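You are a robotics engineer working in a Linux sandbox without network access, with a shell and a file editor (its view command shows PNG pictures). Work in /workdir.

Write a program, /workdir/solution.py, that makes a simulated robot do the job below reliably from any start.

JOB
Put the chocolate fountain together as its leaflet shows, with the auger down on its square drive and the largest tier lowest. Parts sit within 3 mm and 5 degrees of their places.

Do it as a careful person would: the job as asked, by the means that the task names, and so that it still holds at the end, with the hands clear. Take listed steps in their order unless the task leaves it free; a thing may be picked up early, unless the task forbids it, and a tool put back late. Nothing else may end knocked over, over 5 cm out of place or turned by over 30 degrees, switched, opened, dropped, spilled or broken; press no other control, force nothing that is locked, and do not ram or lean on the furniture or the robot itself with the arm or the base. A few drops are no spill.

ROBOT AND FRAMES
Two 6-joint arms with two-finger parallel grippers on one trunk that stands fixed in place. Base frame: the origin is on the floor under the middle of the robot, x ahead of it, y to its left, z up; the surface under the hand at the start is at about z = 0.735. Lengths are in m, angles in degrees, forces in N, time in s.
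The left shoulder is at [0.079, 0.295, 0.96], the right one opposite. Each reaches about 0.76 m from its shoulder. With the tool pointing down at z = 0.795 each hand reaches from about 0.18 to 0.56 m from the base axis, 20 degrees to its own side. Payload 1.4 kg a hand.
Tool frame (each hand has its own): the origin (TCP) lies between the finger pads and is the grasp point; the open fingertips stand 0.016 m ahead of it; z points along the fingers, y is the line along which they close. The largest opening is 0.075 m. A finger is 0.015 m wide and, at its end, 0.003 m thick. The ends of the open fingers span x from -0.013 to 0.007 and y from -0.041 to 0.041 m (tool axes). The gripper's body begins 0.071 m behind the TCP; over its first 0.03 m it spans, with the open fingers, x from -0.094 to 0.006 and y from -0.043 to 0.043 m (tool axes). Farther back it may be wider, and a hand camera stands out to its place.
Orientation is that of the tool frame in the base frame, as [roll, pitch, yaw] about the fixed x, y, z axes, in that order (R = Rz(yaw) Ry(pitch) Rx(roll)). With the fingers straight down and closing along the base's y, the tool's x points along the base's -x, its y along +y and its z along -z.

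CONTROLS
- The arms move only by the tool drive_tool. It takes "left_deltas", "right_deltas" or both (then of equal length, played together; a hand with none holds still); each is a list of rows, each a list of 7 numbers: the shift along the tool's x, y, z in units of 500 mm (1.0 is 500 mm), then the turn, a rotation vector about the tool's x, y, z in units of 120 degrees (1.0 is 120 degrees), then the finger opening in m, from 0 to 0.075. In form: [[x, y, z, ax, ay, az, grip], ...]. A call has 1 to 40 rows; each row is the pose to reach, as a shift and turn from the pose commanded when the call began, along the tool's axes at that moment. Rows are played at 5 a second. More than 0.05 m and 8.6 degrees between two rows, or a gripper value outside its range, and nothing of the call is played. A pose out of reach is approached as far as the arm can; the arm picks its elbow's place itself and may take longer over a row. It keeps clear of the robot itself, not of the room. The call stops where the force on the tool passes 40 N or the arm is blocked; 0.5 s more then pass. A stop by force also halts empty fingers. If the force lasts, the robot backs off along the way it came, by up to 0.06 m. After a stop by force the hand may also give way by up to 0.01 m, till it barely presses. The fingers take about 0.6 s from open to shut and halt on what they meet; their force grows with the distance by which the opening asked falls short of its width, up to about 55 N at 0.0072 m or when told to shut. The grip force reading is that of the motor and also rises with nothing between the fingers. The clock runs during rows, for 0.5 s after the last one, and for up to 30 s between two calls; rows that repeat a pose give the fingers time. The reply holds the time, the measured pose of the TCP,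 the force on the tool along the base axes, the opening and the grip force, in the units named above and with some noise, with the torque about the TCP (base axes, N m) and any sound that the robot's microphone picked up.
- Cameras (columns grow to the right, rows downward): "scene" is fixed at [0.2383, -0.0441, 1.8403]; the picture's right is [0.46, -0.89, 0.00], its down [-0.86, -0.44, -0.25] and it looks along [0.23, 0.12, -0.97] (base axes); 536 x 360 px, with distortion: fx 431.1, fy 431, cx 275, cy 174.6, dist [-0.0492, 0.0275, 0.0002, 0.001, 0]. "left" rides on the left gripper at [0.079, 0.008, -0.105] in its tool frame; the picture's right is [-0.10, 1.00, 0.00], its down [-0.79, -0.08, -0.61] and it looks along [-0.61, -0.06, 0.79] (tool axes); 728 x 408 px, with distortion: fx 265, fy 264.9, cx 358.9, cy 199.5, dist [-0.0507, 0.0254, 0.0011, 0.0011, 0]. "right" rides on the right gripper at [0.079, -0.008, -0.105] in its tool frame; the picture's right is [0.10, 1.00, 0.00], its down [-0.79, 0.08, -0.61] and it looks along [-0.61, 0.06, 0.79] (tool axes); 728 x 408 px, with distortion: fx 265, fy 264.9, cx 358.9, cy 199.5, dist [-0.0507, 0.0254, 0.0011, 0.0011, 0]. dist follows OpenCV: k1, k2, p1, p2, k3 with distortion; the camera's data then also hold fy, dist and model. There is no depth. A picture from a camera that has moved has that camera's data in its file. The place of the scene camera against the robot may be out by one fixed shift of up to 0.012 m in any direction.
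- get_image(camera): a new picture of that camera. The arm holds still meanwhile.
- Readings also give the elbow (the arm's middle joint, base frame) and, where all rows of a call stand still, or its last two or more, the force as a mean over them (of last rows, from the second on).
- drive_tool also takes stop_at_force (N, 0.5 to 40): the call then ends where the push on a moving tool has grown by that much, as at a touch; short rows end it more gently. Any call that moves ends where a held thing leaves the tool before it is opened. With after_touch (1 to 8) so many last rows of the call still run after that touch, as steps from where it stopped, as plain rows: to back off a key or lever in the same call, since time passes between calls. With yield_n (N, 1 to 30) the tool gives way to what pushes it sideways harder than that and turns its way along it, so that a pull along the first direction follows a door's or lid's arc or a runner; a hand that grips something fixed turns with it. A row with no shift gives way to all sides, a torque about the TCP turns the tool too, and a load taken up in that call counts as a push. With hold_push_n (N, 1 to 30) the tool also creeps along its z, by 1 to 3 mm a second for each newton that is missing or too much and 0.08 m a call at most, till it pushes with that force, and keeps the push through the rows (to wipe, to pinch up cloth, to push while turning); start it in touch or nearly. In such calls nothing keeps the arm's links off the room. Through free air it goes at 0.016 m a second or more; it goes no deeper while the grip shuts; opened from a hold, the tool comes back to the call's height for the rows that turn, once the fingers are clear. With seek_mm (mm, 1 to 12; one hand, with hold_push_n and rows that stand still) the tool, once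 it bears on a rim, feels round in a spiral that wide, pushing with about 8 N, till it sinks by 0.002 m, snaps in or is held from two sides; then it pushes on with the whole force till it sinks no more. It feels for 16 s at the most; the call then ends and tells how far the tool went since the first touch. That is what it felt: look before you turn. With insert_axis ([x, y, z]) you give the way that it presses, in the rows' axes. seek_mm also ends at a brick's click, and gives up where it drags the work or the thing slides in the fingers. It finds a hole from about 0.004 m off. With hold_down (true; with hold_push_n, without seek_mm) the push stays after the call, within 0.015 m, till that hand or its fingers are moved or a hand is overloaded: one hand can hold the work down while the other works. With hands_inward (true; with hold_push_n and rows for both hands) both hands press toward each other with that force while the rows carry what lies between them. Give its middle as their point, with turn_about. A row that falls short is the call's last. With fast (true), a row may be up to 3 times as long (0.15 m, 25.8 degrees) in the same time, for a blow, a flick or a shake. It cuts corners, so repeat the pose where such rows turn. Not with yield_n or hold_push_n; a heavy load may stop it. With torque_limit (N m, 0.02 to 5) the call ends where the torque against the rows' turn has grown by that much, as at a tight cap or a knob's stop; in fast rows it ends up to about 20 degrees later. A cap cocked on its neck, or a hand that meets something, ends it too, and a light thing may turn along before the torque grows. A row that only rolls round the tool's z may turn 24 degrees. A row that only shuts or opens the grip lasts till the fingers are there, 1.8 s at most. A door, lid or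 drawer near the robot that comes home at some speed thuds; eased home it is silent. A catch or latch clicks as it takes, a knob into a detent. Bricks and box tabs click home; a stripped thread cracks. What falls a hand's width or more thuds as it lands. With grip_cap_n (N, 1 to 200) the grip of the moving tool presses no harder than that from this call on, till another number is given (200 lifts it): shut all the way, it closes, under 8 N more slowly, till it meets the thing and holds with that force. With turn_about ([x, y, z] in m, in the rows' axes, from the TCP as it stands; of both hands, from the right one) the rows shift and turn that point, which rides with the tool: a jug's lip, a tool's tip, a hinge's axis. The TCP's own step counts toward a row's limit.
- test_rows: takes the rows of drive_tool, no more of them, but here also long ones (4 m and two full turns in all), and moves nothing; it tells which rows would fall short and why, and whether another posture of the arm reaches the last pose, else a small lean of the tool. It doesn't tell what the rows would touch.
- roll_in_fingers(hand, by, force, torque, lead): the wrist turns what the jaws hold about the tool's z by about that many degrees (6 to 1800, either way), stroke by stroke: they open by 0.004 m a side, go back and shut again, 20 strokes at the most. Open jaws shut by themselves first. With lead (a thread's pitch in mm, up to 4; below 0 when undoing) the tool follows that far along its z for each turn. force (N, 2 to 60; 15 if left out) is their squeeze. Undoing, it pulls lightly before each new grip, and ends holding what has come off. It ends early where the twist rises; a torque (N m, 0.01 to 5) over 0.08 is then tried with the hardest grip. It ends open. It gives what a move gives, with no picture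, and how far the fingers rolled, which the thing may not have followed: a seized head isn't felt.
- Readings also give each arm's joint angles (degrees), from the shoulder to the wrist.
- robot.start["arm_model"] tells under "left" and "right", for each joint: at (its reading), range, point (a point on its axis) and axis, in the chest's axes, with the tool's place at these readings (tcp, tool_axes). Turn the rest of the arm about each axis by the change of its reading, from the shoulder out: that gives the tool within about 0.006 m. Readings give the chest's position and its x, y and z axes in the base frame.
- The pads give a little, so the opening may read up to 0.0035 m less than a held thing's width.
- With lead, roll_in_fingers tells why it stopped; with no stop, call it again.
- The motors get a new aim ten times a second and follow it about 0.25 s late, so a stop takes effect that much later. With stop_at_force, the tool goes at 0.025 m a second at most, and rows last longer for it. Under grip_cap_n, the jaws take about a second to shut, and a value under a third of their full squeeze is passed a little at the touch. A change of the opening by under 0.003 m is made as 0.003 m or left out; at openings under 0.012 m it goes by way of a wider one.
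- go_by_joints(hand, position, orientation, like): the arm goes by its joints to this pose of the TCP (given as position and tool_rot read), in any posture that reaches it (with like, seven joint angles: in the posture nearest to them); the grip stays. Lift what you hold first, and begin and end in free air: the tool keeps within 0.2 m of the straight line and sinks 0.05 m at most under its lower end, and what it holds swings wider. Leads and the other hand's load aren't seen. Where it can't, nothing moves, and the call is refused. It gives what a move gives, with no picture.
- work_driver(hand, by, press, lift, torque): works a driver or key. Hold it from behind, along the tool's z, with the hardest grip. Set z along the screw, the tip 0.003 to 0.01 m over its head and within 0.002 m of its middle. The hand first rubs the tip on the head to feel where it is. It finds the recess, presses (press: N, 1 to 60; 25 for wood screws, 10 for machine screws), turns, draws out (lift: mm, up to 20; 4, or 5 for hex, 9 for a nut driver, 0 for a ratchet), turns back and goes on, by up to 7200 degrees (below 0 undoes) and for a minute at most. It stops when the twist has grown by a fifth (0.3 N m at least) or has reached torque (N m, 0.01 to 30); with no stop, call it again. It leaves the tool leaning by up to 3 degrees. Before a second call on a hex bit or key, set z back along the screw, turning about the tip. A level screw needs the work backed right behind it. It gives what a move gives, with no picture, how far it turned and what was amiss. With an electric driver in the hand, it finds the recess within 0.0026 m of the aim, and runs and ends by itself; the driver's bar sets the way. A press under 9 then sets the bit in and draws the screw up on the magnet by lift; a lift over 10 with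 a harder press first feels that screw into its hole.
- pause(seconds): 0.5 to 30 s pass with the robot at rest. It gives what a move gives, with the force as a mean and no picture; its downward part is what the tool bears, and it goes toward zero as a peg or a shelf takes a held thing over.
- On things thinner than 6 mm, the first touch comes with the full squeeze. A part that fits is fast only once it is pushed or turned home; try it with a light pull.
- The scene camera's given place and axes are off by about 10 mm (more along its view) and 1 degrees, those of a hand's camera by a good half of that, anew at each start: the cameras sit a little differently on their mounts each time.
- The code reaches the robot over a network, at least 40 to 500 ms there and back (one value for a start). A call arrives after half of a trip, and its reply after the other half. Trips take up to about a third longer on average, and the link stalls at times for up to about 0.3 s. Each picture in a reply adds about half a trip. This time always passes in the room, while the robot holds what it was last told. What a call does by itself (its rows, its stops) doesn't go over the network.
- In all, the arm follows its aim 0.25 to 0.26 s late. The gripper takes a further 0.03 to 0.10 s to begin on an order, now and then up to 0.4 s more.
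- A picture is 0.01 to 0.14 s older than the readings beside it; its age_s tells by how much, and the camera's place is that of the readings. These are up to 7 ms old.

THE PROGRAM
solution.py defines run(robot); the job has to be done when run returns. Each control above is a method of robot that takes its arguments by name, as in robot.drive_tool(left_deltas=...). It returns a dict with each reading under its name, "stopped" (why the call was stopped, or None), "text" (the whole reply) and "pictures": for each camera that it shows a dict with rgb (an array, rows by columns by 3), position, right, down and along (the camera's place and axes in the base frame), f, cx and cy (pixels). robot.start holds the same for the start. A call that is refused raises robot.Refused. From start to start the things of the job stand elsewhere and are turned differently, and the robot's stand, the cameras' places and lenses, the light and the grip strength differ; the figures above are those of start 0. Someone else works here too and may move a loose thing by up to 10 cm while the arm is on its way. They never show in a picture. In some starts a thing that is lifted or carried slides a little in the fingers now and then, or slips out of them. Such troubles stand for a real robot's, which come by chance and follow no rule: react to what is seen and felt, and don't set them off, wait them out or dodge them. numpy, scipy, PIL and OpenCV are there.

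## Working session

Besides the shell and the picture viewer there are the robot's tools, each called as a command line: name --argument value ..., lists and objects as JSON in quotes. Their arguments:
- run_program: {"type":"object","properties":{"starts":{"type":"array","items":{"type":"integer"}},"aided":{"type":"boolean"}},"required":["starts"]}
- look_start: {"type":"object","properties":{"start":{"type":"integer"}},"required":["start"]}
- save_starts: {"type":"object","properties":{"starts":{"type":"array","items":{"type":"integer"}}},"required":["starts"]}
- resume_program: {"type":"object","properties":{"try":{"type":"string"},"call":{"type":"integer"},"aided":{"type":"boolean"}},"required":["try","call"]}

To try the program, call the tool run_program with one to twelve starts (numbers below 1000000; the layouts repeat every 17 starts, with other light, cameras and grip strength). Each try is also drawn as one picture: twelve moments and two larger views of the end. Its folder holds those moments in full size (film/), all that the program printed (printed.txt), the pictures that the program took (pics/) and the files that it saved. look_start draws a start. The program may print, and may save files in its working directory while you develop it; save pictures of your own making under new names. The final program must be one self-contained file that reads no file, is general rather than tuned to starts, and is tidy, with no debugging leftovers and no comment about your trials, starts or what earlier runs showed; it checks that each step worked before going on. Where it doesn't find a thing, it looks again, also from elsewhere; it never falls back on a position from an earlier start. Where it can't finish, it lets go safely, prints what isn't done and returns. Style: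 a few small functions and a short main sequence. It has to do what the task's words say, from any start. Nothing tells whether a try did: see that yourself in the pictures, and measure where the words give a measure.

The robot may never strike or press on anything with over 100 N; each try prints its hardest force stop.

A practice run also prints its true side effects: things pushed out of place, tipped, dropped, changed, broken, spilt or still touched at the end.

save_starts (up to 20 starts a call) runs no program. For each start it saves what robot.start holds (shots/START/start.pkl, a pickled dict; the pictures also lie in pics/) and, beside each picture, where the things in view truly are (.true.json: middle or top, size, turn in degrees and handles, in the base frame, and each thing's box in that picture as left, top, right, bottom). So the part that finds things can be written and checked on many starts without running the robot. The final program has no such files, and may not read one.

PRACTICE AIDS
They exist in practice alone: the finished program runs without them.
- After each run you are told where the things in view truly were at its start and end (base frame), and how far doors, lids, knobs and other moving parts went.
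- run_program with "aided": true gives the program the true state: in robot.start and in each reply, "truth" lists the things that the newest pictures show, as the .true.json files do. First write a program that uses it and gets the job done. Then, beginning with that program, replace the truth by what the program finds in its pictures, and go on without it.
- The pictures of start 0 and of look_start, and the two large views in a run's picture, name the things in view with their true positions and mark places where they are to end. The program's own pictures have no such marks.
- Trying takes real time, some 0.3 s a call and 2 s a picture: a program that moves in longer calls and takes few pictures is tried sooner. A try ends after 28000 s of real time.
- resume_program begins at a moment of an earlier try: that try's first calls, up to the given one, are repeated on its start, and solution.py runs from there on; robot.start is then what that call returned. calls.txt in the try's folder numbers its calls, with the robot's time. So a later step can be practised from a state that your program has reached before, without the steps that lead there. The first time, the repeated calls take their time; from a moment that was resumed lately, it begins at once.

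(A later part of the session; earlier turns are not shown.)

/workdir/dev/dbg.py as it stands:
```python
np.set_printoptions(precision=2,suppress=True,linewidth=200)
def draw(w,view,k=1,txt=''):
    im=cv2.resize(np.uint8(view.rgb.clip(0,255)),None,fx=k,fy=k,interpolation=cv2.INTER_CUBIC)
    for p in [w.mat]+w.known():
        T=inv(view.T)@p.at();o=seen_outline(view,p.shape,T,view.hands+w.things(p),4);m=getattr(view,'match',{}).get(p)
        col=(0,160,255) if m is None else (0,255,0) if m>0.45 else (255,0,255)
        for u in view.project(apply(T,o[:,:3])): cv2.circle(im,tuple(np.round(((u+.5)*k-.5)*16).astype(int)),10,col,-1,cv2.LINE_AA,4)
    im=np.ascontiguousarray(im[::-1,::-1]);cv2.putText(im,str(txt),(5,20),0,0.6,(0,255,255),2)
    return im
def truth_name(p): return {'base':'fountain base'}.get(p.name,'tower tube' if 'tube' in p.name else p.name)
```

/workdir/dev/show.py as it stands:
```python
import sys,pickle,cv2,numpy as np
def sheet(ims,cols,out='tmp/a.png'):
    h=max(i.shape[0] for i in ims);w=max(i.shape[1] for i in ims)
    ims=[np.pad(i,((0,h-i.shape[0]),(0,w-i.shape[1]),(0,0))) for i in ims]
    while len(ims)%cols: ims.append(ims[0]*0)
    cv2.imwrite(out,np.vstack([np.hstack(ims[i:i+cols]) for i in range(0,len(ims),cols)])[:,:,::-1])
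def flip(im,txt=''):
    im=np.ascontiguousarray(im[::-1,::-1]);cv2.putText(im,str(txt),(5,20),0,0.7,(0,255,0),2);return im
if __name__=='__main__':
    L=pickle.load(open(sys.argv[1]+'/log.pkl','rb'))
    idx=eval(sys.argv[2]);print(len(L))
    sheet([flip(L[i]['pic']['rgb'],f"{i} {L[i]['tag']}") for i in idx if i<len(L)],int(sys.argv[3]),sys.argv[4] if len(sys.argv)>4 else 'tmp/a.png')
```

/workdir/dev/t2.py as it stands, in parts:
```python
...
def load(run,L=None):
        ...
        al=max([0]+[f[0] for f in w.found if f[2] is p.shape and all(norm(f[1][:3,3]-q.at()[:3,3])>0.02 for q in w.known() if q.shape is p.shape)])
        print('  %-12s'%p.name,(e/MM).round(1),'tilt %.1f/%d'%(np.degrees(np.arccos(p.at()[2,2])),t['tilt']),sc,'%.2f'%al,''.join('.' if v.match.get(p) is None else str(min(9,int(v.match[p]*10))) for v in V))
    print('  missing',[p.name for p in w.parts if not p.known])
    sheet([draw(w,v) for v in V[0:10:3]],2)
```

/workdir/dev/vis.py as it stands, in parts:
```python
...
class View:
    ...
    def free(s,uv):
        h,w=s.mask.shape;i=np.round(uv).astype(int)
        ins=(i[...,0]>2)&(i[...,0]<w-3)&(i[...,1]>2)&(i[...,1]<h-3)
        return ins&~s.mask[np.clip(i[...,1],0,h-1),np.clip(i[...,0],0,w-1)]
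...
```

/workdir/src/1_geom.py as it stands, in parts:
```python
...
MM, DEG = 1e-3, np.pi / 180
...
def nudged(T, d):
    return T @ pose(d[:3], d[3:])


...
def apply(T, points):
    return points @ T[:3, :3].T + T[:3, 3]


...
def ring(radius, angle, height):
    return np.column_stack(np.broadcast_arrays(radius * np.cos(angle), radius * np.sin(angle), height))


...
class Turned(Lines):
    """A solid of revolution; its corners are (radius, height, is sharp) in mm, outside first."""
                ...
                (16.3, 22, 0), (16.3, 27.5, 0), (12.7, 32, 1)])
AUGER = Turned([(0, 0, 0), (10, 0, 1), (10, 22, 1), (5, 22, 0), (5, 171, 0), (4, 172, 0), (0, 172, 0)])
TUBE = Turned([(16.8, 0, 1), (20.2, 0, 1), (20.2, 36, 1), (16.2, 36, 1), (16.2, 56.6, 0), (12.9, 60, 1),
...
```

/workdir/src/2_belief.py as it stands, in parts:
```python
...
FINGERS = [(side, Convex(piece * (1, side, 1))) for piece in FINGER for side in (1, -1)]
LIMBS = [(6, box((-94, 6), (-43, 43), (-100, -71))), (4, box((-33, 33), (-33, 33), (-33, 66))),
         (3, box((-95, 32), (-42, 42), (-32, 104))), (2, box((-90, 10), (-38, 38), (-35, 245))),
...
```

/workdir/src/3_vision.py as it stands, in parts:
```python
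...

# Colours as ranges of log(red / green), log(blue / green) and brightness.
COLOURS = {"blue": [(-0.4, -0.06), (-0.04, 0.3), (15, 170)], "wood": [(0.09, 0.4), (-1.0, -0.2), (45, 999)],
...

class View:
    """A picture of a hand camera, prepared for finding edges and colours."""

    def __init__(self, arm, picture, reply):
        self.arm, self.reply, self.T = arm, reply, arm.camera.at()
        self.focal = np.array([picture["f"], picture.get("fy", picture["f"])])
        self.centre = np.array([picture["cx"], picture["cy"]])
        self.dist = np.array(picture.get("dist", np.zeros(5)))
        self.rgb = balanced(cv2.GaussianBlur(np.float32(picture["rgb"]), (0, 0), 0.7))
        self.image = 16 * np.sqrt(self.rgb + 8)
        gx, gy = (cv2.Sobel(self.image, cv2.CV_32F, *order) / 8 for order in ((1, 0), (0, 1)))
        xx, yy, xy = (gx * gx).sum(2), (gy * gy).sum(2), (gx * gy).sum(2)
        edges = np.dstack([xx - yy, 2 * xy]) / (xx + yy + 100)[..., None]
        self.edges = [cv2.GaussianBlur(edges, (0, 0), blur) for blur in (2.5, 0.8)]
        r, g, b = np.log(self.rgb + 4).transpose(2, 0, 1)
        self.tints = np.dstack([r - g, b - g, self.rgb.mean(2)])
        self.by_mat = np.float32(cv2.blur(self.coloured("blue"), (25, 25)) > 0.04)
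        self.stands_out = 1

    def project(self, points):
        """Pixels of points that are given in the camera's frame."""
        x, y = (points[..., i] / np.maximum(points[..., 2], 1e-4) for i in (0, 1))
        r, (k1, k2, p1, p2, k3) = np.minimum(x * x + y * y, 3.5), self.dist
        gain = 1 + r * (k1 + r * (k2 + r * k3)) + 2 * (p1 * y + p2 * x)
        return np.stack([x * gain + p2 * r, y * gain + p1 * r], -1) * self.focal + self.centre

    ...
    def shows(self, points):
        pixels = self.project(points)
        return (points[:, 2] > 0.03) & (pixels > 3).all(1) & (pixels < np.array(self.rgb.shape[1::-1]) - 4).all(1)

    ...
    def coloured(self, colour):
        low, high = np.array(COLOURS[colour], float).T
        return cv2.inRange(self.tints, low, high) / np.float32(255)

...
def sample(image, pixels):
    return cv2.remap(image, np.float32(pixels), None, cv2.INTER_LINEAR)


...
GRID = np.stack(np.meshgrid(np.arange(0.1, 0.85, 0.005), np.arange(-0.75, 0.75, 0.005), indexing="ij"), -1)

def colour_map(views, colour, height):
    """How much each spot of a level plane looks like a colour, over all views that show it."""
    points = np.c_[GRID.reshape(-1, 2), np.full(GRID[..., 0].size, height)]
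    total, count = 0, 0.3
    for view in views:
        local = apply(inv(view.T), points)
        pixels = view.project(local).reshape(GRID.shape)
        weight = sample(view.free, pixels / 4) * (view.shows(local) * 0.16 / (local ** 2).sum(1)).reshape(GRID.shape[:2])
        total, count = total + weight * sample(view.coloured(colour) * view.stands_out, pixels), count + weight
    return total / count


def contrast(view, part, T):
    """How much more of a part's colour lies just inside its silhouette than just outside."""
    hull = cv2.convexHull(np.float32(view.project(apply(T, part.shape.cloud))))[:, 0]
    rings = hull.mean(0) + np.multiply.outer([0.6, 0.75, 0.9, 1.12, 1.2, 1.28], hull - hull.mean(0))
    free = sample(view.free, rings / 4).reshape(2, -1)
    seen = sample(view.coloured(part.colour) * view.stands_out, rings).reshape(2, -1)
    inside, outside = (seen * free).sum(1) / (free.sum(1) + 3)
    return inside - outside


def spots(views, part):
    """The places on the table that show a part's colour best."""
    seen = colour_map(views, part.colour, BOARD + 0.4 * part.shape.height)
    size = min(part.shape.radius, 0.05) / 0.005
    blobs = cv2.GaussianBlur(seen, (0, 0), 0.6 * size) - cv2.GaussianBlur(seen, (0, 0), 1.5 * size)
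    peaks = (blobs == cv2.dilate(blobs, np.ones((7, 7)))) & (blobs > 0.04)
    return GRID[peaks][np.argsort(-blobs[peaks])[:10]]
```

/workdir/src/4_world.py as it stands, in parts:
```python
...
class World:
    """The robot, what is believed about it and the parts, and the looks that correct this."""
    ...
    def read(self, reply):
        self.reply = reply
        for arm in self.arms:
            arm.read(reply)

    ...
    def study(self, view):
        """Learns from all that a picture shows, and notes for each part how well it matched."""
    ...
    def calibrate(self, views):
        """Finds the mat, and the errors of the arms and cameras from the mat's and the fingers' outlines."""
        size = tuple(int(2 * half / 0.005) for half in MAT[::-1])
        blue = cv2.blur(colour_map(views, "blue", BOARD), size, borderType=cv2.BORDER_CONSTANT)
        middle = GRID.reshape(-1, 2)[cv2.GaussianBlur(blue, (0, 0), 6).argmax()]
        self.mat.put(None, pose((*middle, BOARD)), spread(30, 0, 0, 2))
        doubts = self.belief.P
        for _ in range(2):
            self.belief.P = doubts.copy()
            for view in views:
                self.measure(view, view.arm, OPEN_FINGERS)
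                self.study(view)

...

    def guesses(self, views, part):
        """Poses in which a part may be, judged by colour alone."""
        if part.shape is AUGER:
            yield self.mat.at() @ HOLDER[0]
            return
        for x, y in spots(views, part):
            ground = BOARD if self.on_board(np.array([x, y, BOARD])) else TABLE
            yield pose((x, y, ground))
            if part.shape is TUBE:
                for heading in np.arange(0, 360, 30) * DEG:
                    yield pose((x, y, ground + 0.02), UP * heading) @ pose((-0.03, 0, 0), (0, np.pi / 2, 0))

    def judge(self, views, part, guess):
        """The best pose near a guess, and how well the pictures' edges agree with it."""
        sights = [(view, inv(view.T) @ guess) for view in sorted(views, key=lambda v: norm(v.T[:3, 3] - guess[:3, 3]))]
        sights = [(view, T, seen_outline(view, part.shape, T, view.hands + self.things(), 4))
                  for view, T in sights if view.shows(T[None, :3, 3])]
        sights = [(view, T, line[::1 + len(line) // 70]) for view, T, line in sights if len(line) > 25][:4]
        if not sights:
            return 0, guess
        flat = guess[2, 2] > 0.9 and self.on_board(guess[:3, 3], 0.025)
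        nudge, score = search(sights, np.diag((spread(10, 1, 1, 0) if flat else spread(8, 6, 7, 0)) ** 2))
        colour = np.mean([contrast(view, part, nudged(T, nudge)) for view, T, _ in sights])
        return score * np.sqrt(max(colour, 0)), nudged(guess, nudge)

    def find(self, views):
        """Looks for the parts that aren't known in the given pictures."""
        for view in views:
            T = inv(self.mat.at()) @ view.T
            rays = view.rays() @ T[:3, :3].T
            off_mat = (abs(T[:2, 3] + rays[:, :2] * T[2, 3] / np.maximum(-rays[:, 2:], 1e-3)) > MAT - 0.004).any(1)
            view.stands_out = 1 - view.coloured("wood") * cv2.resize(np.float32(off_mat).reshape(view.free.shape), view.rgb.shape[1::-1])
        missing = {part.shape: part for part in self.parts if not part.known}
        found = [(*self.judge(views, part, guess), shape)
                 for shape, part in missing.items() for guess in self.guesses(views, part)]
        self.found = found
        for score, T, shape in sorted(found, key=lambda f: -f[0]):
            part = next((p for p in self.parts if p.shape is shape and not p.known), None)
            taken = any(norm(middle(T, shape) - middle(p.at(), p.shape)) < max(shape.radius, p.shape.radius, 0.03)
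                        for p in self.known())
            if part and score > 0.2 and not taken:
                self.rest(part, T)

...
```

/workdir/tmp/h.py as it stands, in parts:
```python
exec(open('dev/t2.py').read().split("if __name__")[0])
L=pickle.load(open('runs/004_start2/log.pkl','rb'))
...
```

View /workdir/tmp/a.png

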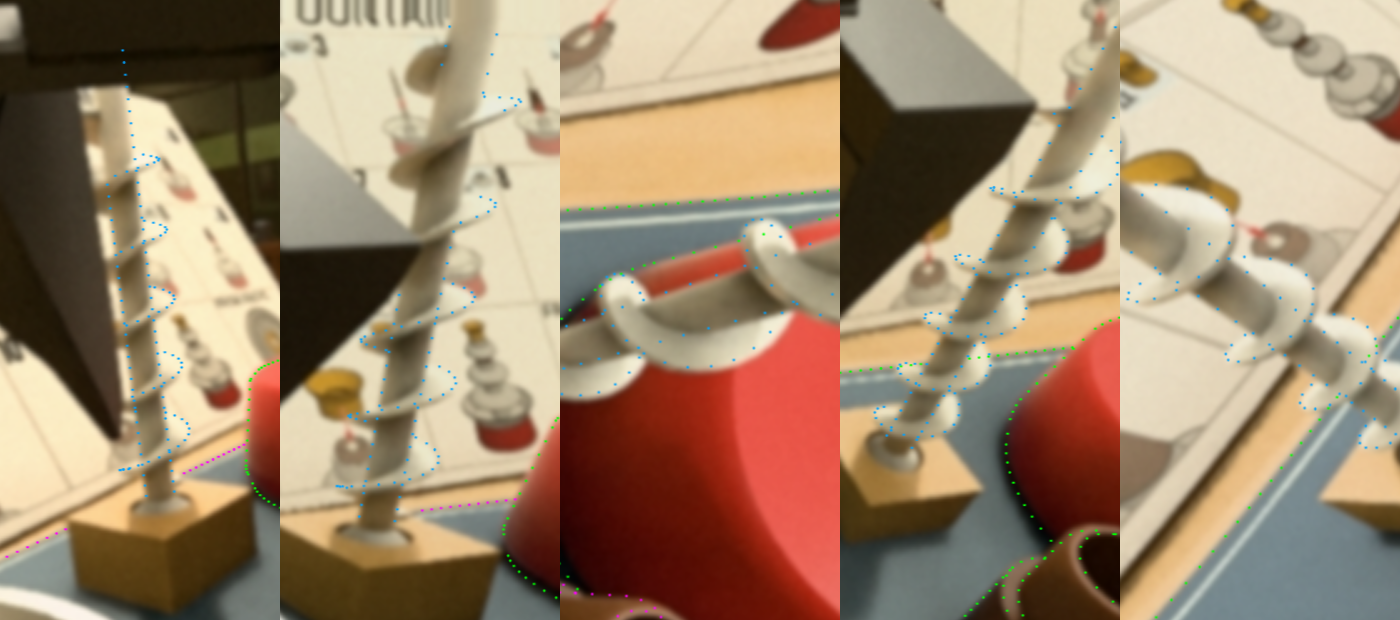

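```bash
cd /workdir; python3 - <<'E'
s=open('src/1_geom.py').read()
s=s.replace('''AUGER = Turned([(0, 0, 0), (10, 0, 1), (10, 22, 1), (5, 22, 0), (5, 171, 0), (4, 172, 0), (0, 172, 0)])''','''FLIGHT = np.arange(30, 150, 0.7)
AUGER = Turned([(0, 0, 0), (9, 0, 1), (9, 22, 1), (4.7, 22, 0), (4.7, 171, 0), (3.7, 172, 0), (0, 172, 0)],
               ring(12, (FLIGHT - 34.6) / 22 * 2 * np.pi, FLIGHT))''')
open('src/1_geom.py','w').write(s)
s=open('dev/t2.py').read()
s=s.replace("""print('  %-12s'%p.name,(e/MM).round(1),'tilt %.1f/%d'%(np.degrees(np.arccos(p.at()[2,2])),t['tilt']),sc,'%.2f'%al,''.join('.' if v.match.get(p) is None else str(min(9,int(v.match[p]*10))) for v in V))""",
"""print('  %s'%p.name[:5],'%.1f'%(norm(e[:2])/MM),'t%.0f/%d'%(np.degrees(np.arccos(p.at()[2,2])),t['tilt']) if t['tilt'] or p.at()[2,2]<.999 else '',sc,'%.2f'%al,end=';')""")
open('dev/t2.py','w').write(s)
E
export OMP_NUM_THREADS=1 OPENBLAS_NUM_THREADS=1; (python3 dev/t2.py 0 3 4 5 8 > tmp/o1 &  python3 dev/t2.py 10 11 13 16 > tmp/o2; wait); cat tmp/o1 tmp/o2
```

```text
runs/008_start0 time 1.2 11.2 3.5 mat [0.92 0.86 0.82 0.84 0.08 0.75 0.69 0.73 0.89 0.86]
  base 0.7  [0.24] 0.00;  basin 1.4  [0.43] 0.27;  lower 0.5  [0.35] 0.13;  large 0.3  [0.34] 0.23;  middl 0.2  [0.34] 0.13;  mediu 0.2  [0.4] 0.26;  upper 1.2  [0.26] 0.13;  small 0.8  [0.25] 0.18;  crown 1.2  [0.61] 0.13;  missing ['auger']
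runs/008_start3 time 1.2 11.9 3.4 mat [0.75 0.81 0.58 0.67 0.58 0.89 0.85 0.97 0.71 0.89]
  base 0.3  [0.42] 0.00;  basin 0.5  [0.34] 0.07;  lower 1.2 t87/90 [0.35] 0.17;  large 0.8  [0.35] 0.23;  middl 0.7  [0.31] 0.17;  mediu 0.3  [0.49] 0.21;  upper 0.6  [0.29] 0.17;  small 0.8  [0.35] 0.28;  crown 1.2  [0.6] 0.15;  missing ['auger']
runs/008_start4 time 1.3 8.9 2.9 mat [0.97 0.82 0.8  0.88 0.69 0.88 0.99 1.   0.94 0.91]
  base 0.8  [0.6] 0.00;  basin 0.7  [0.45] 0.10;  lower 1.0  [0.45] 0.14;  large 0.5  [0.42] 0.19;  middl 0.0  [0.37] 0.14;  mediu 0.1  [0.44] 0.22;  upper 1.1  [0.33] 0.14;  small 0.4  [0.38] 0.27;  crown 0.4  [0.61] 0.06;  missing ['auger']
runs/008_start5 time 1.6 13.8 4.5 mat [0.92 0.89 0.66 0.93 0.77 0.94 0.83 0.84 0.92 0.89]
  base 0.4  [0.54] 0.00;  basin 0.9  [0.63] 0.10;  lower 0.5  [0.37] 0.13;  large 1.2 t9/9 [0.36] 0.18;  middl 0.1  [0.32] 0.13;  mediu 0.4  [0.48] 0.41;  upper 0.5  [0.28] 0.13;  small 0.3  [0.47] 0.32;  crown 0.8  [0.59] 0.13;  missing ['auger']
runs/008_start8 time 1.6 12.2 3.5 mat [0.9  0.51 0.77 0.91 0.78 0.85 0.79 0.77 0.87 0.87]
  base 0.6  [0.41] 0.00;  basin 0.4  [0.35] 0.12;  lower 0.4  [0.41] 0.15;  middl 0.1  [0.37] 0.15;  mediu 308.9  [0.38] 0.31;  upper 0.0  [0.36] 0.15;  crown 0.6  [0.6] 0.13;  missing ['auger', 'large tier', 'small tier']
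runs/008_start10 time 1.4 12.0 3.2 mat [0.98 0.92 0.72 0.92 0.73 0.99 0.93 0.86 0.98 0.88]
  base 1.2  [0.52] 0.00;  basin 0.6  [0.51] 0.10;  lower 0.0  [0.44] 0.21;  large 0.8  [0.46] 0.20;  middl 0.2  [0.39] 0.21;  mediu 1.2  [0.48] 0.36;  upper 0.9 t89/90 [0.37] 0.21;  small 0.5  [0.44] 0.28;  crown 0.3  [0.68] 0.13;  missing ['auger']
runs/008_start11 time 1.1 9.1 3.0 mat [0.88 0.86 0.78 0.91 0.79 0.91 0.95 0.85 0.89 0.76]
  base 0.4  [0.51] 0.00;  basin 1.0 t10/10 [0.39] 0.06;  lower 0.5  [0.35] 0.12;  large 0.5  [0.47] 0.25;  middl 0.0  [0.35] 0.12;  mediu 0.5  [0.46] 0.33;  upper 0.1  [0.34] 0.12;  small 0.3  [0.47] 0.10;  crown 0.4  [0.54] 0.14;  missing ['auger']
runs/008_start13 time 1.2 8.8 3.1 mat [0.9  0.84 0.16 0.77 0.34 0.8  0.65 0.73 0.79 0.73]
  base 0.7  [0.41] 0.00;  basin 4.4  [0.25] 0.06;  lower 1.0  [0.37] 0.18;  large 0.2  [0.32] 0.17;  middl 0.5  [0.37] 0.18;  mediu 0.3  [0.39] 0.25;  upper 0.5  [0.33] 0.18;  small 1.1 t17/16 [0.22] 0.22;  crown 1.1  [0.59] 0.08;  missing ['auger']
runs/008_start16 time 1.3 9.9 3.0 mat [0.96 0.89 0.73 0.99 0.87 0.96 0.92 0.84 0.94 0.92]
  base 0.2  [0.62] 0.00;  basin 0.6  [0.33] 0.09;  lower 0.8  [0.42] 0.17;  large 0.7  [0.48] 0.19;  middl 0.5  [0.36] 0.17;  mediu 0.9  [0.51] 0.28;  upper 0.5 t89/90 [0.32] 0.17;  small 0.4 t15/14 [0.23] 0.29;  crown 0.3  [0.61] 0.08;  missing ['auger']
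```

```bash
cd /workdir; cat > tmp/l.py <<'E'
exec(open('dev/t2.py').read().split("if __name__")[0])
World.find=lambda s,v:None
ims=[]
for s,I in ((0,[4]),(13,[2,4]),(8,[1])):
    L,w,V=load(f'runs/008_start{s}')
    for i in I:
        v=V[i];w.study(v)
        ims.append(draw(w,v)[60:])
        m=sum(v.coloured(c)[...,None]*k for c,k in(('blue',(0,0,160)),('red',(255,0,0)),('brown',(0,200,0)),('wood',(90,60,0)),('steel',(255,255,255))))
        f=cv2.resize(v.free,(728,408))[...,None]
        ims.append(np.uint8(np.clip(m*f+(1-f)*(80,0,80),0,255))[::-1,::-1][60:])
sheet(ims,2)
E
export OMP_NUM_THREADS=1 OPENBLAS_NUM_THREADS=1; python3 tmp/l.py
```

```text
runs/008_start0 time 1.0 0.0 0.5 mat [0.69 0.62 0.42 0.56 0.07 0.57 0.58 0.5  0.65 0.64]
runs/008_start13 time 1.0 0.0 0.5 mat [0.8  0.78 0.14 0.64 0.27 0.65 0.58 0.66 0.63 0.57]
runs/008_start8 time 1.1 0.0 0.5 mat [0.79 0.41 0.38 0.65 0.61 0.67 0.62 0.56 0.76 0.78]
```

View /workdir/tmp/a.png

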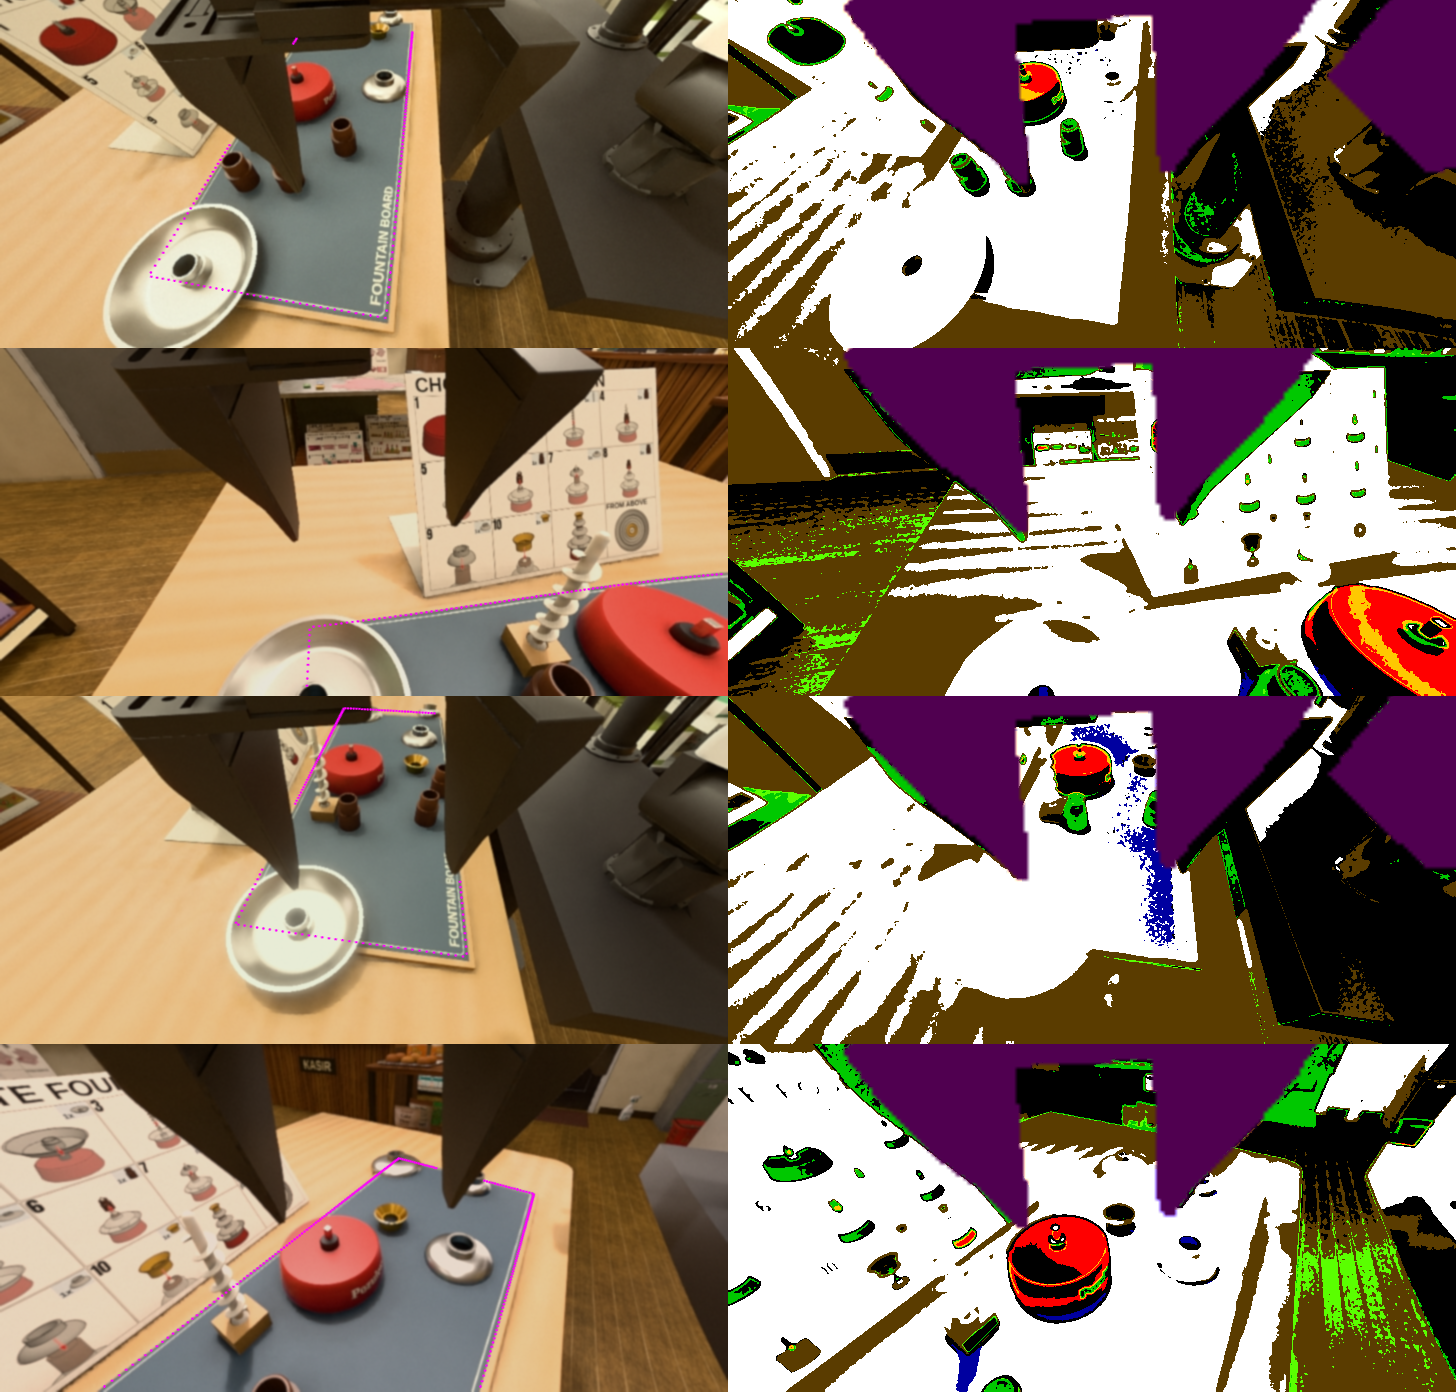

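```bash
cd /workdir; python3 - <<'E'
s=open('src/3_vision.py').read()
a=s.index('# Colours as');b=s.index('class View')
s=s[:a]+'''# Colours as ranges of warmth, log(r / b), of tint, log(r b / g g), and of brightness.
COLOURS = {"blue": [(-0.7, 0.04), (-0.25, 0.12), (15, 165)], "wood": [(0.38, 1.3), (-0.65, 0), (45, 999)],
           "red": [(0.55, 9), (0.45, 9), (30, 999)], "brown": [(0.45, 1.8), (-0.2, 0.45), (8, 130)],
           "gold": [(0.6, 9), (-9, -0.25), (25, 999)], "steel": [(-0.15, 0.38), (-0.25, 0.15), (60, 999)]}


'''+s[b:]
s=s.replace('np.dstack([r - g, b - g, self.rgb.mean(2)])','np.dstack([r - b, r + b - 2 * g, self.rgb.mean(2)])')
open('src/3_vision.py','w').write(s)
s=open('src/4_world.py').read()
s=s.replace('''            view.stands_out = 1 - view.coloured("wood") * cv2.resize(np.float32(off_mat).reshape(view.free.shape), view.rgb.shape[1::-1])
''','''            off_mat = cv2.resize(np.float32(off_mat).reshape(view.free.shape), view.rgb.shape[1::-1])
            view.stands_out = 1 - view.coloured("blue") - view.coloured("wood") * off_mat
''')
open('src/4_world.py','w').write(s)
s=open('src/2_belief.py').read()
s=s.replace('LIMBS = [(6, box((-94, 6), (-43, 43), (-100, -71))), (4,','LIMBS = [(6, box((-94, 6), (-46, 46), (-100, -71))), (6, box((-66, -22), (-46, 46), (-71, -62))),\n         (4,')
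open('src/2_belief.py','w').write(s)
s=open('dev/t2.py').read()
s=s.replace("print('  missing',","print('  auger',[round(float(f[0]),2) for f in w.found if f[2] is AUGER],'missing',")
open('dev/t2.py','w').write(s)
E
export OMP_NUM_THREADS=1 OPENBLAS_NUM_THREADS=1; (python3 dev/t2.py 0 3 4 5 8 > tmp/o1 &  python3 dev/t2.py 10 11 13 16 > tmp/o2; wait); cat tmp/o1 tmp/o2; python3 tmp/l.py
```

```text
runs/008_start0 time 1.1 8.5 2.9 mat [0.93 0.89 0.83 0.92 0.82 0.85 0.86 0.81 0.92 0.85]
  base 0.8  [0.35] 0.00;  basin 1.0  [0.37] 0.09;  lower 0.1  [0.39] 0.13;  large 0.3  [0.44] 0.21;  middl 0.2  [0.37] 0.13;  mediu 0.3  [0.44] 0.35;  upper 0.9  [0.3] 0.13;  small 0.7  [0.39] 0.28;  crown 1.2  [0.6] 0.12;  auger [0.16] missing ['auger']
runs/008_start3 time 1.4 8.6 2.4 mat [0.76 0.87 0.78 0.87 0.79 0.89 1.   0.97 0.9  0.89]
  base 0.4  [0.57] 0.00;  basin 0.7  [0.35] 0.07;  lower 0.4  [0.28] 0.13;  large 0.5  [0.4] 0.21;  mediu 0.3  [0.48] 0.26;  small 0.7  [0.43] 0.35;  crown 1.4  [0.61] 0.14;  auger [0.16] missing ['auger', 'middle tube', 'upper tube']
runs/008_start4 time 1.1 9.9 3.2 mat [0.98 0.94 0.86 0.91 0.7  0.91 0.99 1.   0.98 0.92]
  base 0.8  [0.67] 0.00;  basin 0.7  [0.45] 0.10;  lower 1.0  [0.45] 0.14;  large 0.4  [0.48] 0.21;  middl 0.0  [0.4] 0.14;  mediu 0.1  [0.51] 0.30;  upper 1.1  [0.31] 0.14;  small 0.3  [0.45] 0.38;  crown 0.3  [0.62] 0.05;  auger [0.19] missing ['auger']
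runs/008_start5 time 1.3 11.3 3.8 mat [0.94 0.93 0.75 0.95 0.76 0.96 0.88 0.89 0.94 0.91]
  base 0.3  [0.62] 0.00;  basin 0.6  [0.61] 0.09;  auger 0.2  [0.2] 0.00;  lower 0.4  [0.36] 0.11;  large 1.3 t9/9 [0.38] 0.17;  middl 0.2  [0.33] 0.11;  mediu 0.6  [0.47] 0.40;  upper 0.4  [0.25] 0.11;  small 0.5  [0.44] 0.36;  crown 0.7  [0.59] 0.13;  auger [0.2] missing []
runs/008_start8 time 1.1 9.0 3.6 mat [0.97 0.92 0.81 0.92 0.92 0.93 0.91 0.87 0.93 0.94]
  base 0.3  [0.51] 0.00;  basin 0.3  [0.43] 0.12;  lower 0.4  [0.4] 0.16;  large 1.3 t0/3 [0.43] 0.19;  middl 0.1  [0.4] 0.16;  mediu 0.5  [0.47] 0.43;  upper 0.3  [0.39] 0.16;  small 0.7  [0.4] 0.30;  crown 0.0  [0.63] 0.10;  auger [0.1] missing ['auger']
runs/008_start10 time 1.4 8.8 3.1 mat [0.98 0.93 0.81 0.94 0.74 0.99 0.92 0.85 0.99 0.88]
  base 1.0  [0.58] 0.00;  basin 0.8  [0.51] 0.09;  lower 0.2  [0.44] 0.15;  large 0.5  [0.49] 0.20;  middl 0.4  [0.33] 0.15;  mediu 1.0  [0.48] 0.39;  small 0.2  [0.43] 0.33;  crown 0.3  [0.67] 0.15;  auger [0.19] missing ['auger', 'upper tube']
runs/008_start11 time 1.1 13.8 4.5 mat [0.92 0.87 0.79 0.91 0.8  0.92 0.95 0.87 0.93 0.77]
  base 0.4  [0.61] 0.00;  basin 1.2 t10/10 [0.3] 0.06;  lower 0.1  [0.38] 0.14;  large 0.5  [0.49] 0.25;  middl 0.5  [0.37] 0.14;  mediu 0.5  [0.45] 0.36;  upper 0.0  [0.32] 0.14;  small 0.4  [0.45] 0.19;  crown 0.5  [0.55] 0.13;  auger [0.14] missing ['auger']
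runs/008_start13 time 1.4 10.1 3.5 mat [0.95 0.86 0.71 0.91 0.7  0.9  0.89 0.77 0.81 0.74]
  base 1.0  [0.51] 0.00;  basin 1.2  [0.42] 0.06;  lower 0.1  [0.43] 0.18;  large 0.1  [0.42] 0.21;  middl 0.8  [0.39] 0.18;  mediu 0.1  [0.48] 0.31;  upper 0.7  [0.35] 0.18;  small 1.1 t16/16 [0.28] 0.24;  crown 1.1  [0.59] 0.07;  auger [0.14] missing ['auger']
runs/008_start16 time 1.2 13.6 4.2 mat [0.97 0.92 0.74 0.99 0.87 0.98 0.92 0.85 0.94 0.92]
  base 0.2  [0.71] 0.00;  basin 1.2  [0.54] 0.16;  lower 0.5  [0.41] 0.17;  large 0.2  [0.51] 0.18;  middl 1.0  [0.34] 0.17;  mediu 0.4  [0.5] 0.35;  small 0.4 t15/14 [0.29] 0.34;  crown 0.6  [0.62] 0.08;  auger [0.18] missing ['auger', 'upper tube']
runs/008_start0 time 1.8 0.0 0.9 mat [0.7  0.64 0.44 0.63 0.66 0.65 0.72 0.55 0.67 0.65]
runs/008_start13 time 1.8 0.0 0.9 mat [0.81 0.8  0.57 0.64 0.49 0.7  0.76 0.7  0.65 0.59]
runs/008_start8 time 1.8 0.0 0.7 mat [0.79 0.72 0.39 0.66 0.68 0.72 0.72 0.6  0.81 0.81]
```

View /workdir/tmp/a.png

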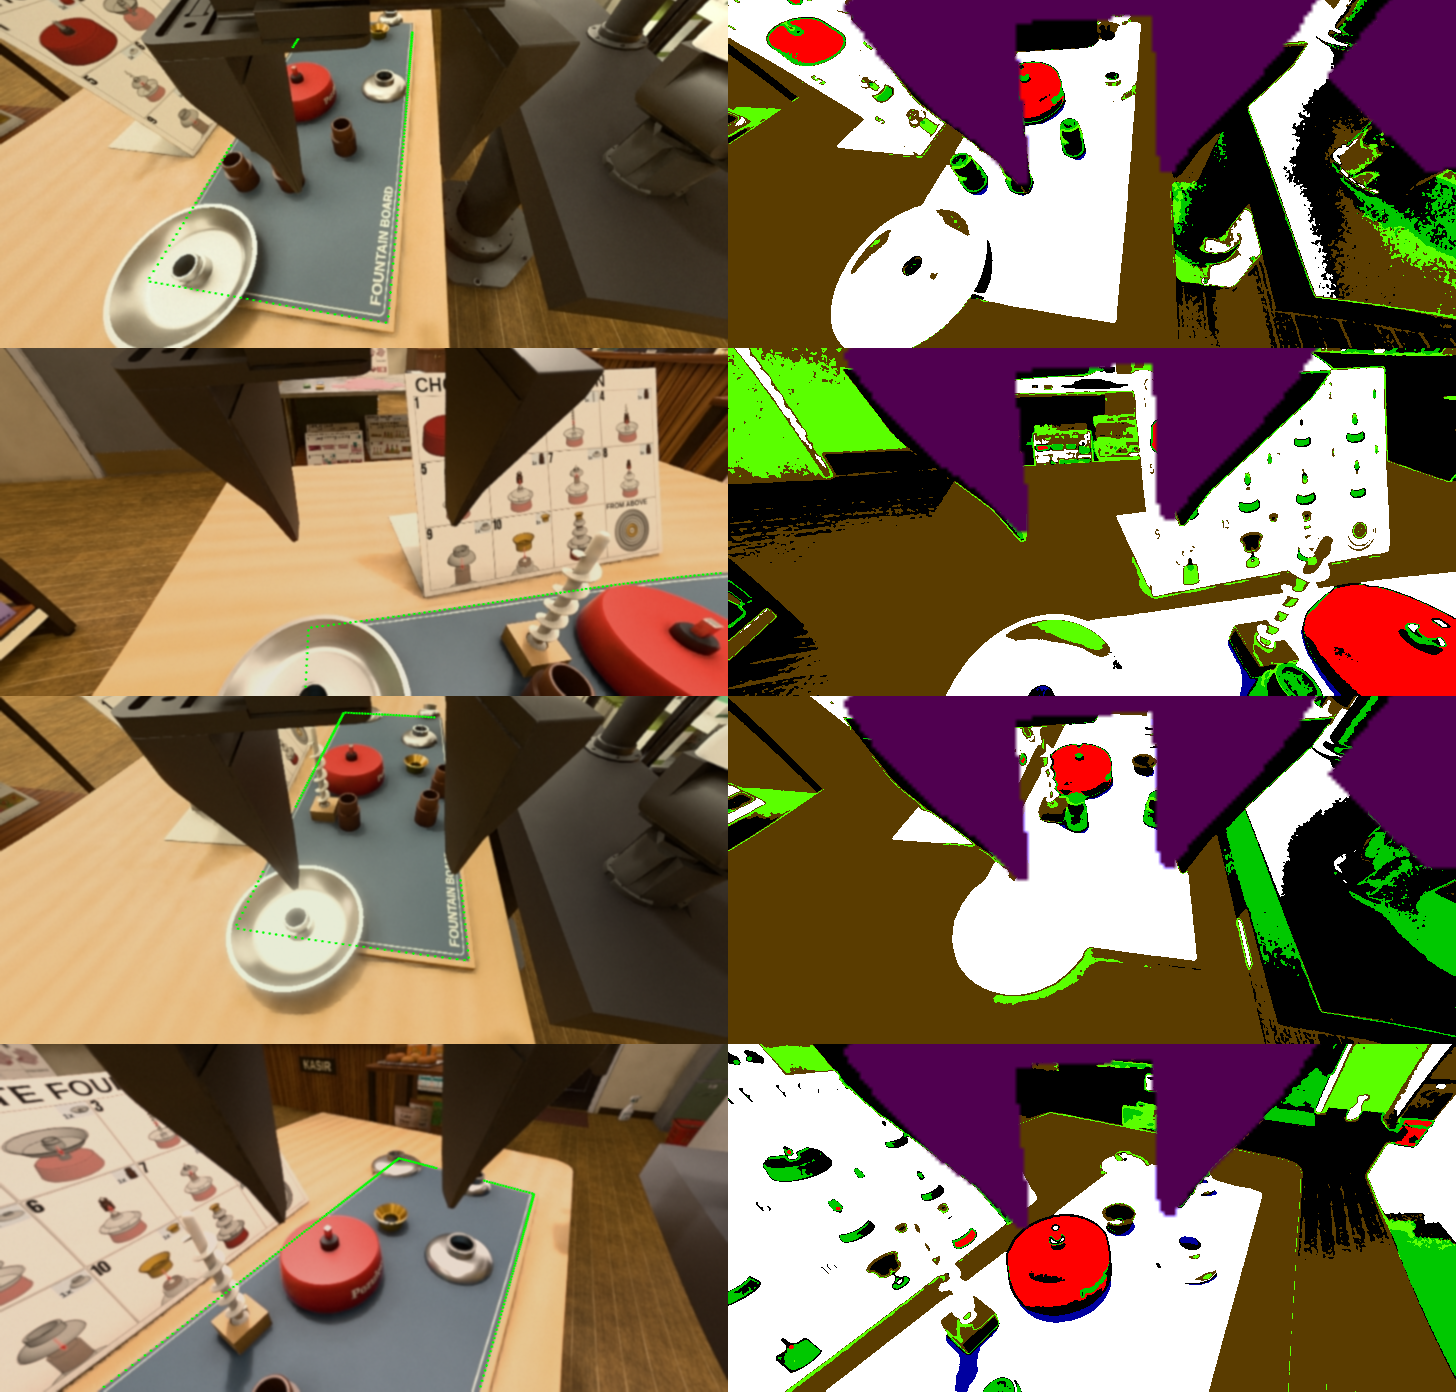

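```bash
cd /workdir; python3 - <<'E'
s=open('src/4_world.py').read()
s=s.replace('view.coloured("wood") * off_mat','view.coloured("wood") * (1 - view.coloured("brown")) * off_mat')
s=s.replace('''        return score * np.sqrt(max(colour, 0)), nudged(guess, nudge)''','''        return score * (1 if part.shape is AUGER else np.sqrt(max(colour, 0))), nudged(guess, nudge)''')
s=s.replace('score > 0.2 ','score > 0.19 ')
open('src/4_world.py','w').write(s)
s=open('src/2_belief.py').read()
s=s.replace('(6, box((-66, -22), (-46, 46), (-71, -62)))','(6, box((-92, 6), (-46, 46), (-71, -59)))')
open('src/2_belief.py','w').write(s)
s=open('src/3_vision.py').read()
s=s.replace('"brown": [(0.45, 1.8), (-0.2, 0.45), (8, 130)]','"brown": [(0.45, 2.2), (-0.3, 0.5), (8, 115)]')
open('src/3_vision.py','w').write(s)
E
export OMP_NUM_THREADS=1 OPENBLAS_NUM_THREADS=1; (python3 dev/t2.py 0 3 4 5 8 > tmp/o1 &  python3 dev/t2.py 10 11 13 16 > tmp/o2; wait); cat tmp/o1 tmp/o2 | grep -o "lower[^;]*;\|middl[^;]*;\|upper [^;]*;\|auger \[.*" | tr '\n' ' ' | sed 's/missing/\nmissing/g'; python3 dev/show.py runs/004_start2 "range(0,6)" 2 tmp/a.png
```

```text
lower 0.1  [0.39] 0.11; middl 0.7  [0.35] 0.11; auger [0.24] 
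missing ['upper tube'] lower 0.4  [0.32] 0.16; middl 1.5 t87/90 [0.26] 0.16; auger [0.22] 
missing ['upper tube'] lower 0.9  [0.51] 0.15; middl 0.1  [0.44] 0.15; upper 1.0  [0.36] 0.15; auger [0.23] 
missing [] lower 0.4  [0.41] 0.12; middl 0.2  [0.37] 0.12; upper 0.4  [0.28] 0.12; auger [0.26] 
missing [] lower 0.5  [0.44] 0.16; middl 0.2  [0.42] 0.16; upper 0.1  [0.4] 0.16; auger [0.16] 
missing ['auger'] lower 0.2  [0.48] 0.18; middl 0.3  [0.41] 0.18; upper 1.1 t89/90 [0.29] 0.18; auger [0.27] 
missing [] lower 0.1  [0.41] 0.14; middl 0.5  [0.4] 0.14; upper 0.1  [0.36] 0.14; auger [0.23] 
missing [] lower 0.1  [0.49] 0.20; middl 0.7  [0.41] 0.20; upper 0.7  [0.41] 0.20; auger [0.25] 
missing [] lower 0.7  [0.44] 0.19; middl 0.6  [0.4] 0.19; upper 0.8 t89/90 [0.28] 0.19; auger [0.29] 
missing [] 25
```

View /workdir/tmp/a.png

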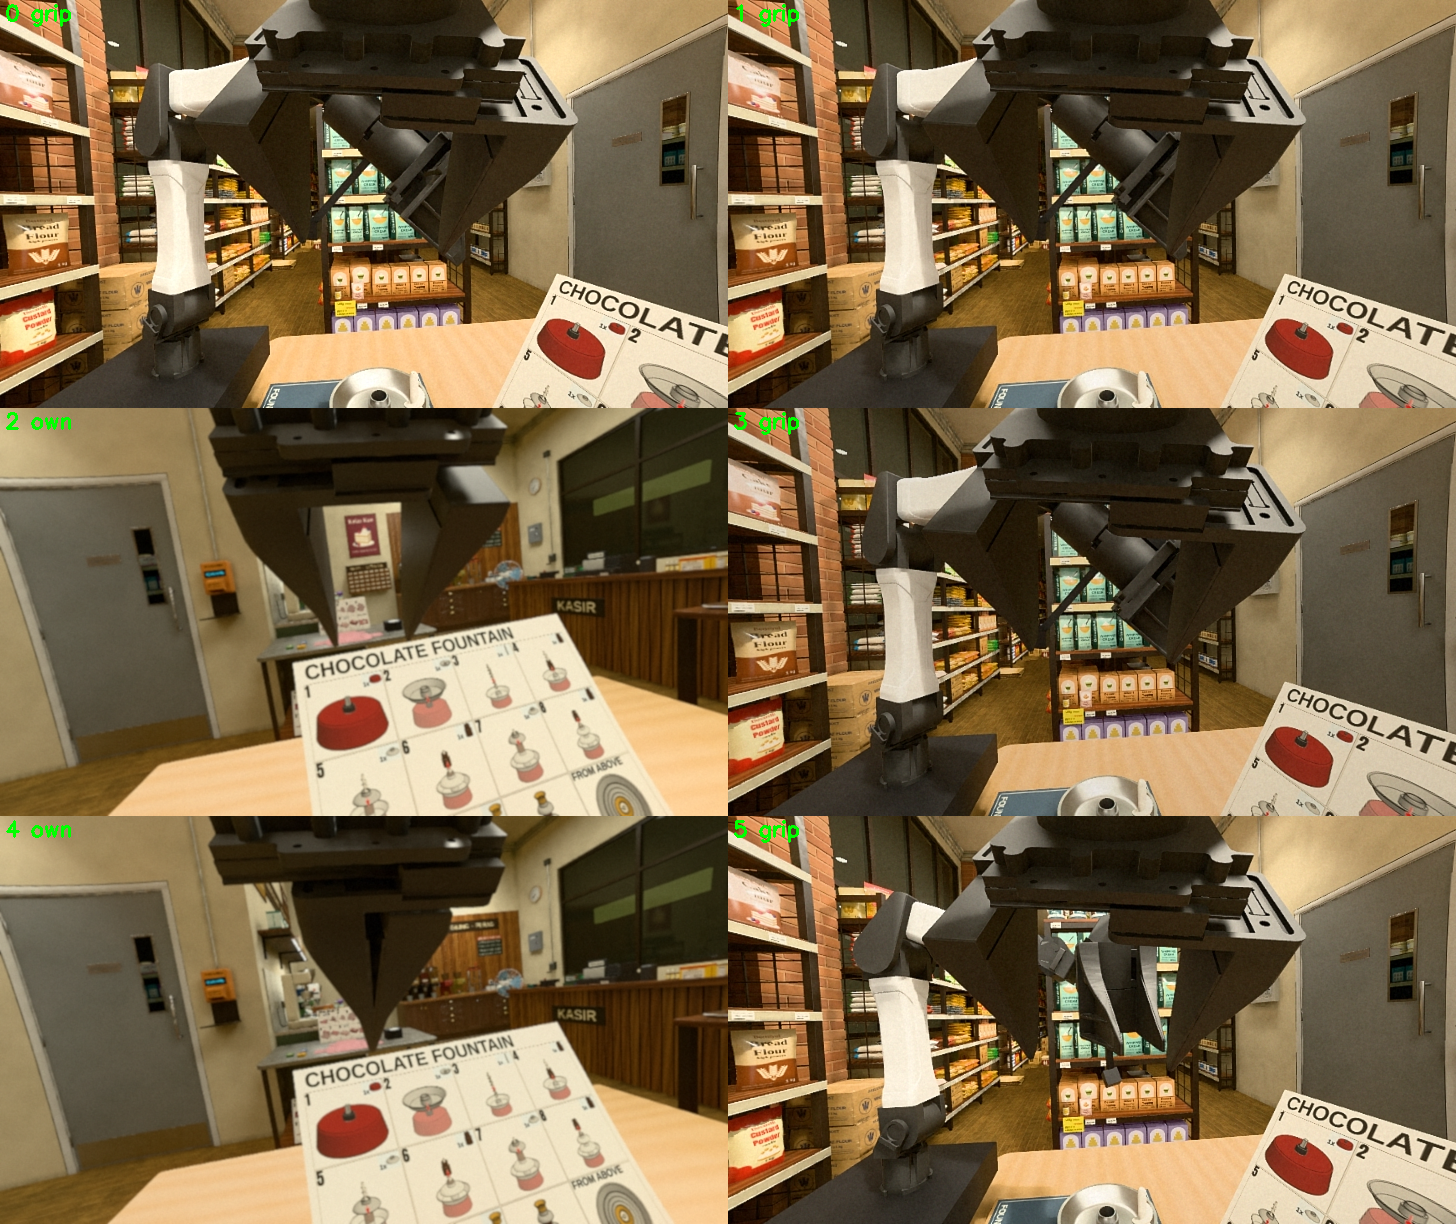

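```bash
cd /workdir; python3 - <<'E'
s=open('src/3_vision.py').read()
s=s.replace('"wood": [(0.38, 1.3), (-0.65, 0), (45, 999)]','"wood": [(0.38, 1.1), (-0.5, 0), (100, 999)]').replace('(8, 115)]','(8, 110)]')
s=s.replace("        self.stands_out = 1\n","")
a=s.index('def colour_map');b=s.index('def contrast')
s=s[:a]+'''def plan_view(views, images, height):
    """The mean of some images, one for each view, on a level plane over the table."""
    points = np.c_[GRID.reshape(-1, 2), np.full(GRID[..., 0].size, height)]
    total, count = 0, 0.3
    for view, image in zip(views, images):
        local = apply(inv(view.T), points)
        pixels = view.project(local).reshape(GRID.shape)
        weight = sample(view.free, pixels / 4) * (view.shows(local) * 0.16 / (local ** 2).sum(1)).reshape(GRID.shape[:2])
        total, count = total + weight * sample(image, pixels), count + weight
    return total / count


'''+s[b:]
a=s.index('def spots')
s=s[:a]+'''def spots(views, part, ground):
    """The places on the table that show a part's colour best."""
    seen = plan_view(views, [v.coloured(part.colour) * v.stands_out for v in views], BOARD + 0.4 * part.shape.height)
    size = min(part.shape.radius, 0.05) / 0.005
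    blobs = (cv2.GaussianBlur(seen, (0, 0), 0.6 * size) - cv2.GaussianBlur(seen, (0, 0), 1.5 * size)) * ground
    peaks = (blobs == cv2.dilate(blobs, np.ones((7, 7)))) & (blobs > 0.03)
    return GRID[peaks][np.argsort(-blobs[peaks])[:10]]


'''
open('src/3_vision.py','w').write(s)
s=open('src/4_world.py').read()
s=s.replace('colour_map(views, "blue", BOARD)','plan_view(views, [v.coloured("blue") for v in views], BOARD)')
s=s.replace(' * (1 - view.coloured("brown")) * off_mat',' * off_mat')
s=s.replace('def guesses(self, views, part)','def guesses(self, views, part, ground)').replace('spots(views, part)','spots(views, part, ground)').replace('self.guesses(views, part)','self.guesses(views, part, ground)')
s=s.replace('''        missing = {''','''        ground = cv2.GaussianBlur(plan_view(views, [1 - view.stands_out for view in views], TABLE), (0, 0), 8)
        ground = np.minimum(2 * ground, 1) ** 2
        missing = {''')
s=s.replace('(1 if part.shape is AUGER','(1.5 if part.shape is AUGER')
open('src/4_world.py','w').write(s)
E
export OMP_NUM_THREADS=1 OPENBLAS_NUM_THREADS=1; (python3 dev/t2.py 0 3 4 5 8 > tmp/o1 &  python3 dev/t2.py 10 11 13 16 > tmp/o2; wait); cat tmp/o1 tmp/o2 | grep -o "auger \[.*"
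```

```text
auger [0.36] missing ['base', 'basin']
auger [0.32] missing ['base', 'basin']
auger [0.34] missing ['basin']
auger [0.39] missing ['base', 'basin']
auger [0.25] missing []
auger [0.4] missing ['basin']
auger [0.34] missing ['basin']
auger [0.37] missing ['base', 'basin']
auger [0.44] missing ['basin']
```

```bash
cd /workdir; python3 - <<'E'
s=open('src/4_world.py').read()
s=s.replace('''TABLE), (0, 0), 8)
        ground = np.minimum(2 * ground, 1) ** 2
''','''TABLE), (0, 0), 4)
        ground = np.minimum(2 * cv2.morphologyEx(ground, cv2.MORPH_CLOSE, np.ones((51, 51))), 1) ** 2
''')
open('src/4_world.py','w').write(s)
E
export OMP_NUM_THREADS=1 OPENBLAS_NUM_THREADS=1; (python3 dev/t2.py 0 3 4 5 8 > tmp/o1 &  python3 dev/t2.py 10 11 13 16 > tmp/o2; wait); cat tmp/o1 tmp/o2 | grep -o "auger \[.*"; cat tmp/o1 tmp/o2 | grep -o "[a-z]* [0-9]*[2-9]\.[0-9] \|[a-z]* [0-9][0-9][0-9]*\.[0-9] "
```

```text
auger [0.36] missing []
auger [0.32] missing ['upper tube']
auger [0.34] missing []
auger [0.4] missing []
auger [0.25] missing []
auger [0.4] missing []
auger [0.34] missing []
auger [0.37] missing []
auger [0.44] missing []
time 2.0 
 5.6 
 11.8 
auger 7.4 
 15.8 
 14.7 
auger 8.0 
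 15.0 
 13.8 
 12.8 
 13.7 
time 2.0 
 5.2 
```

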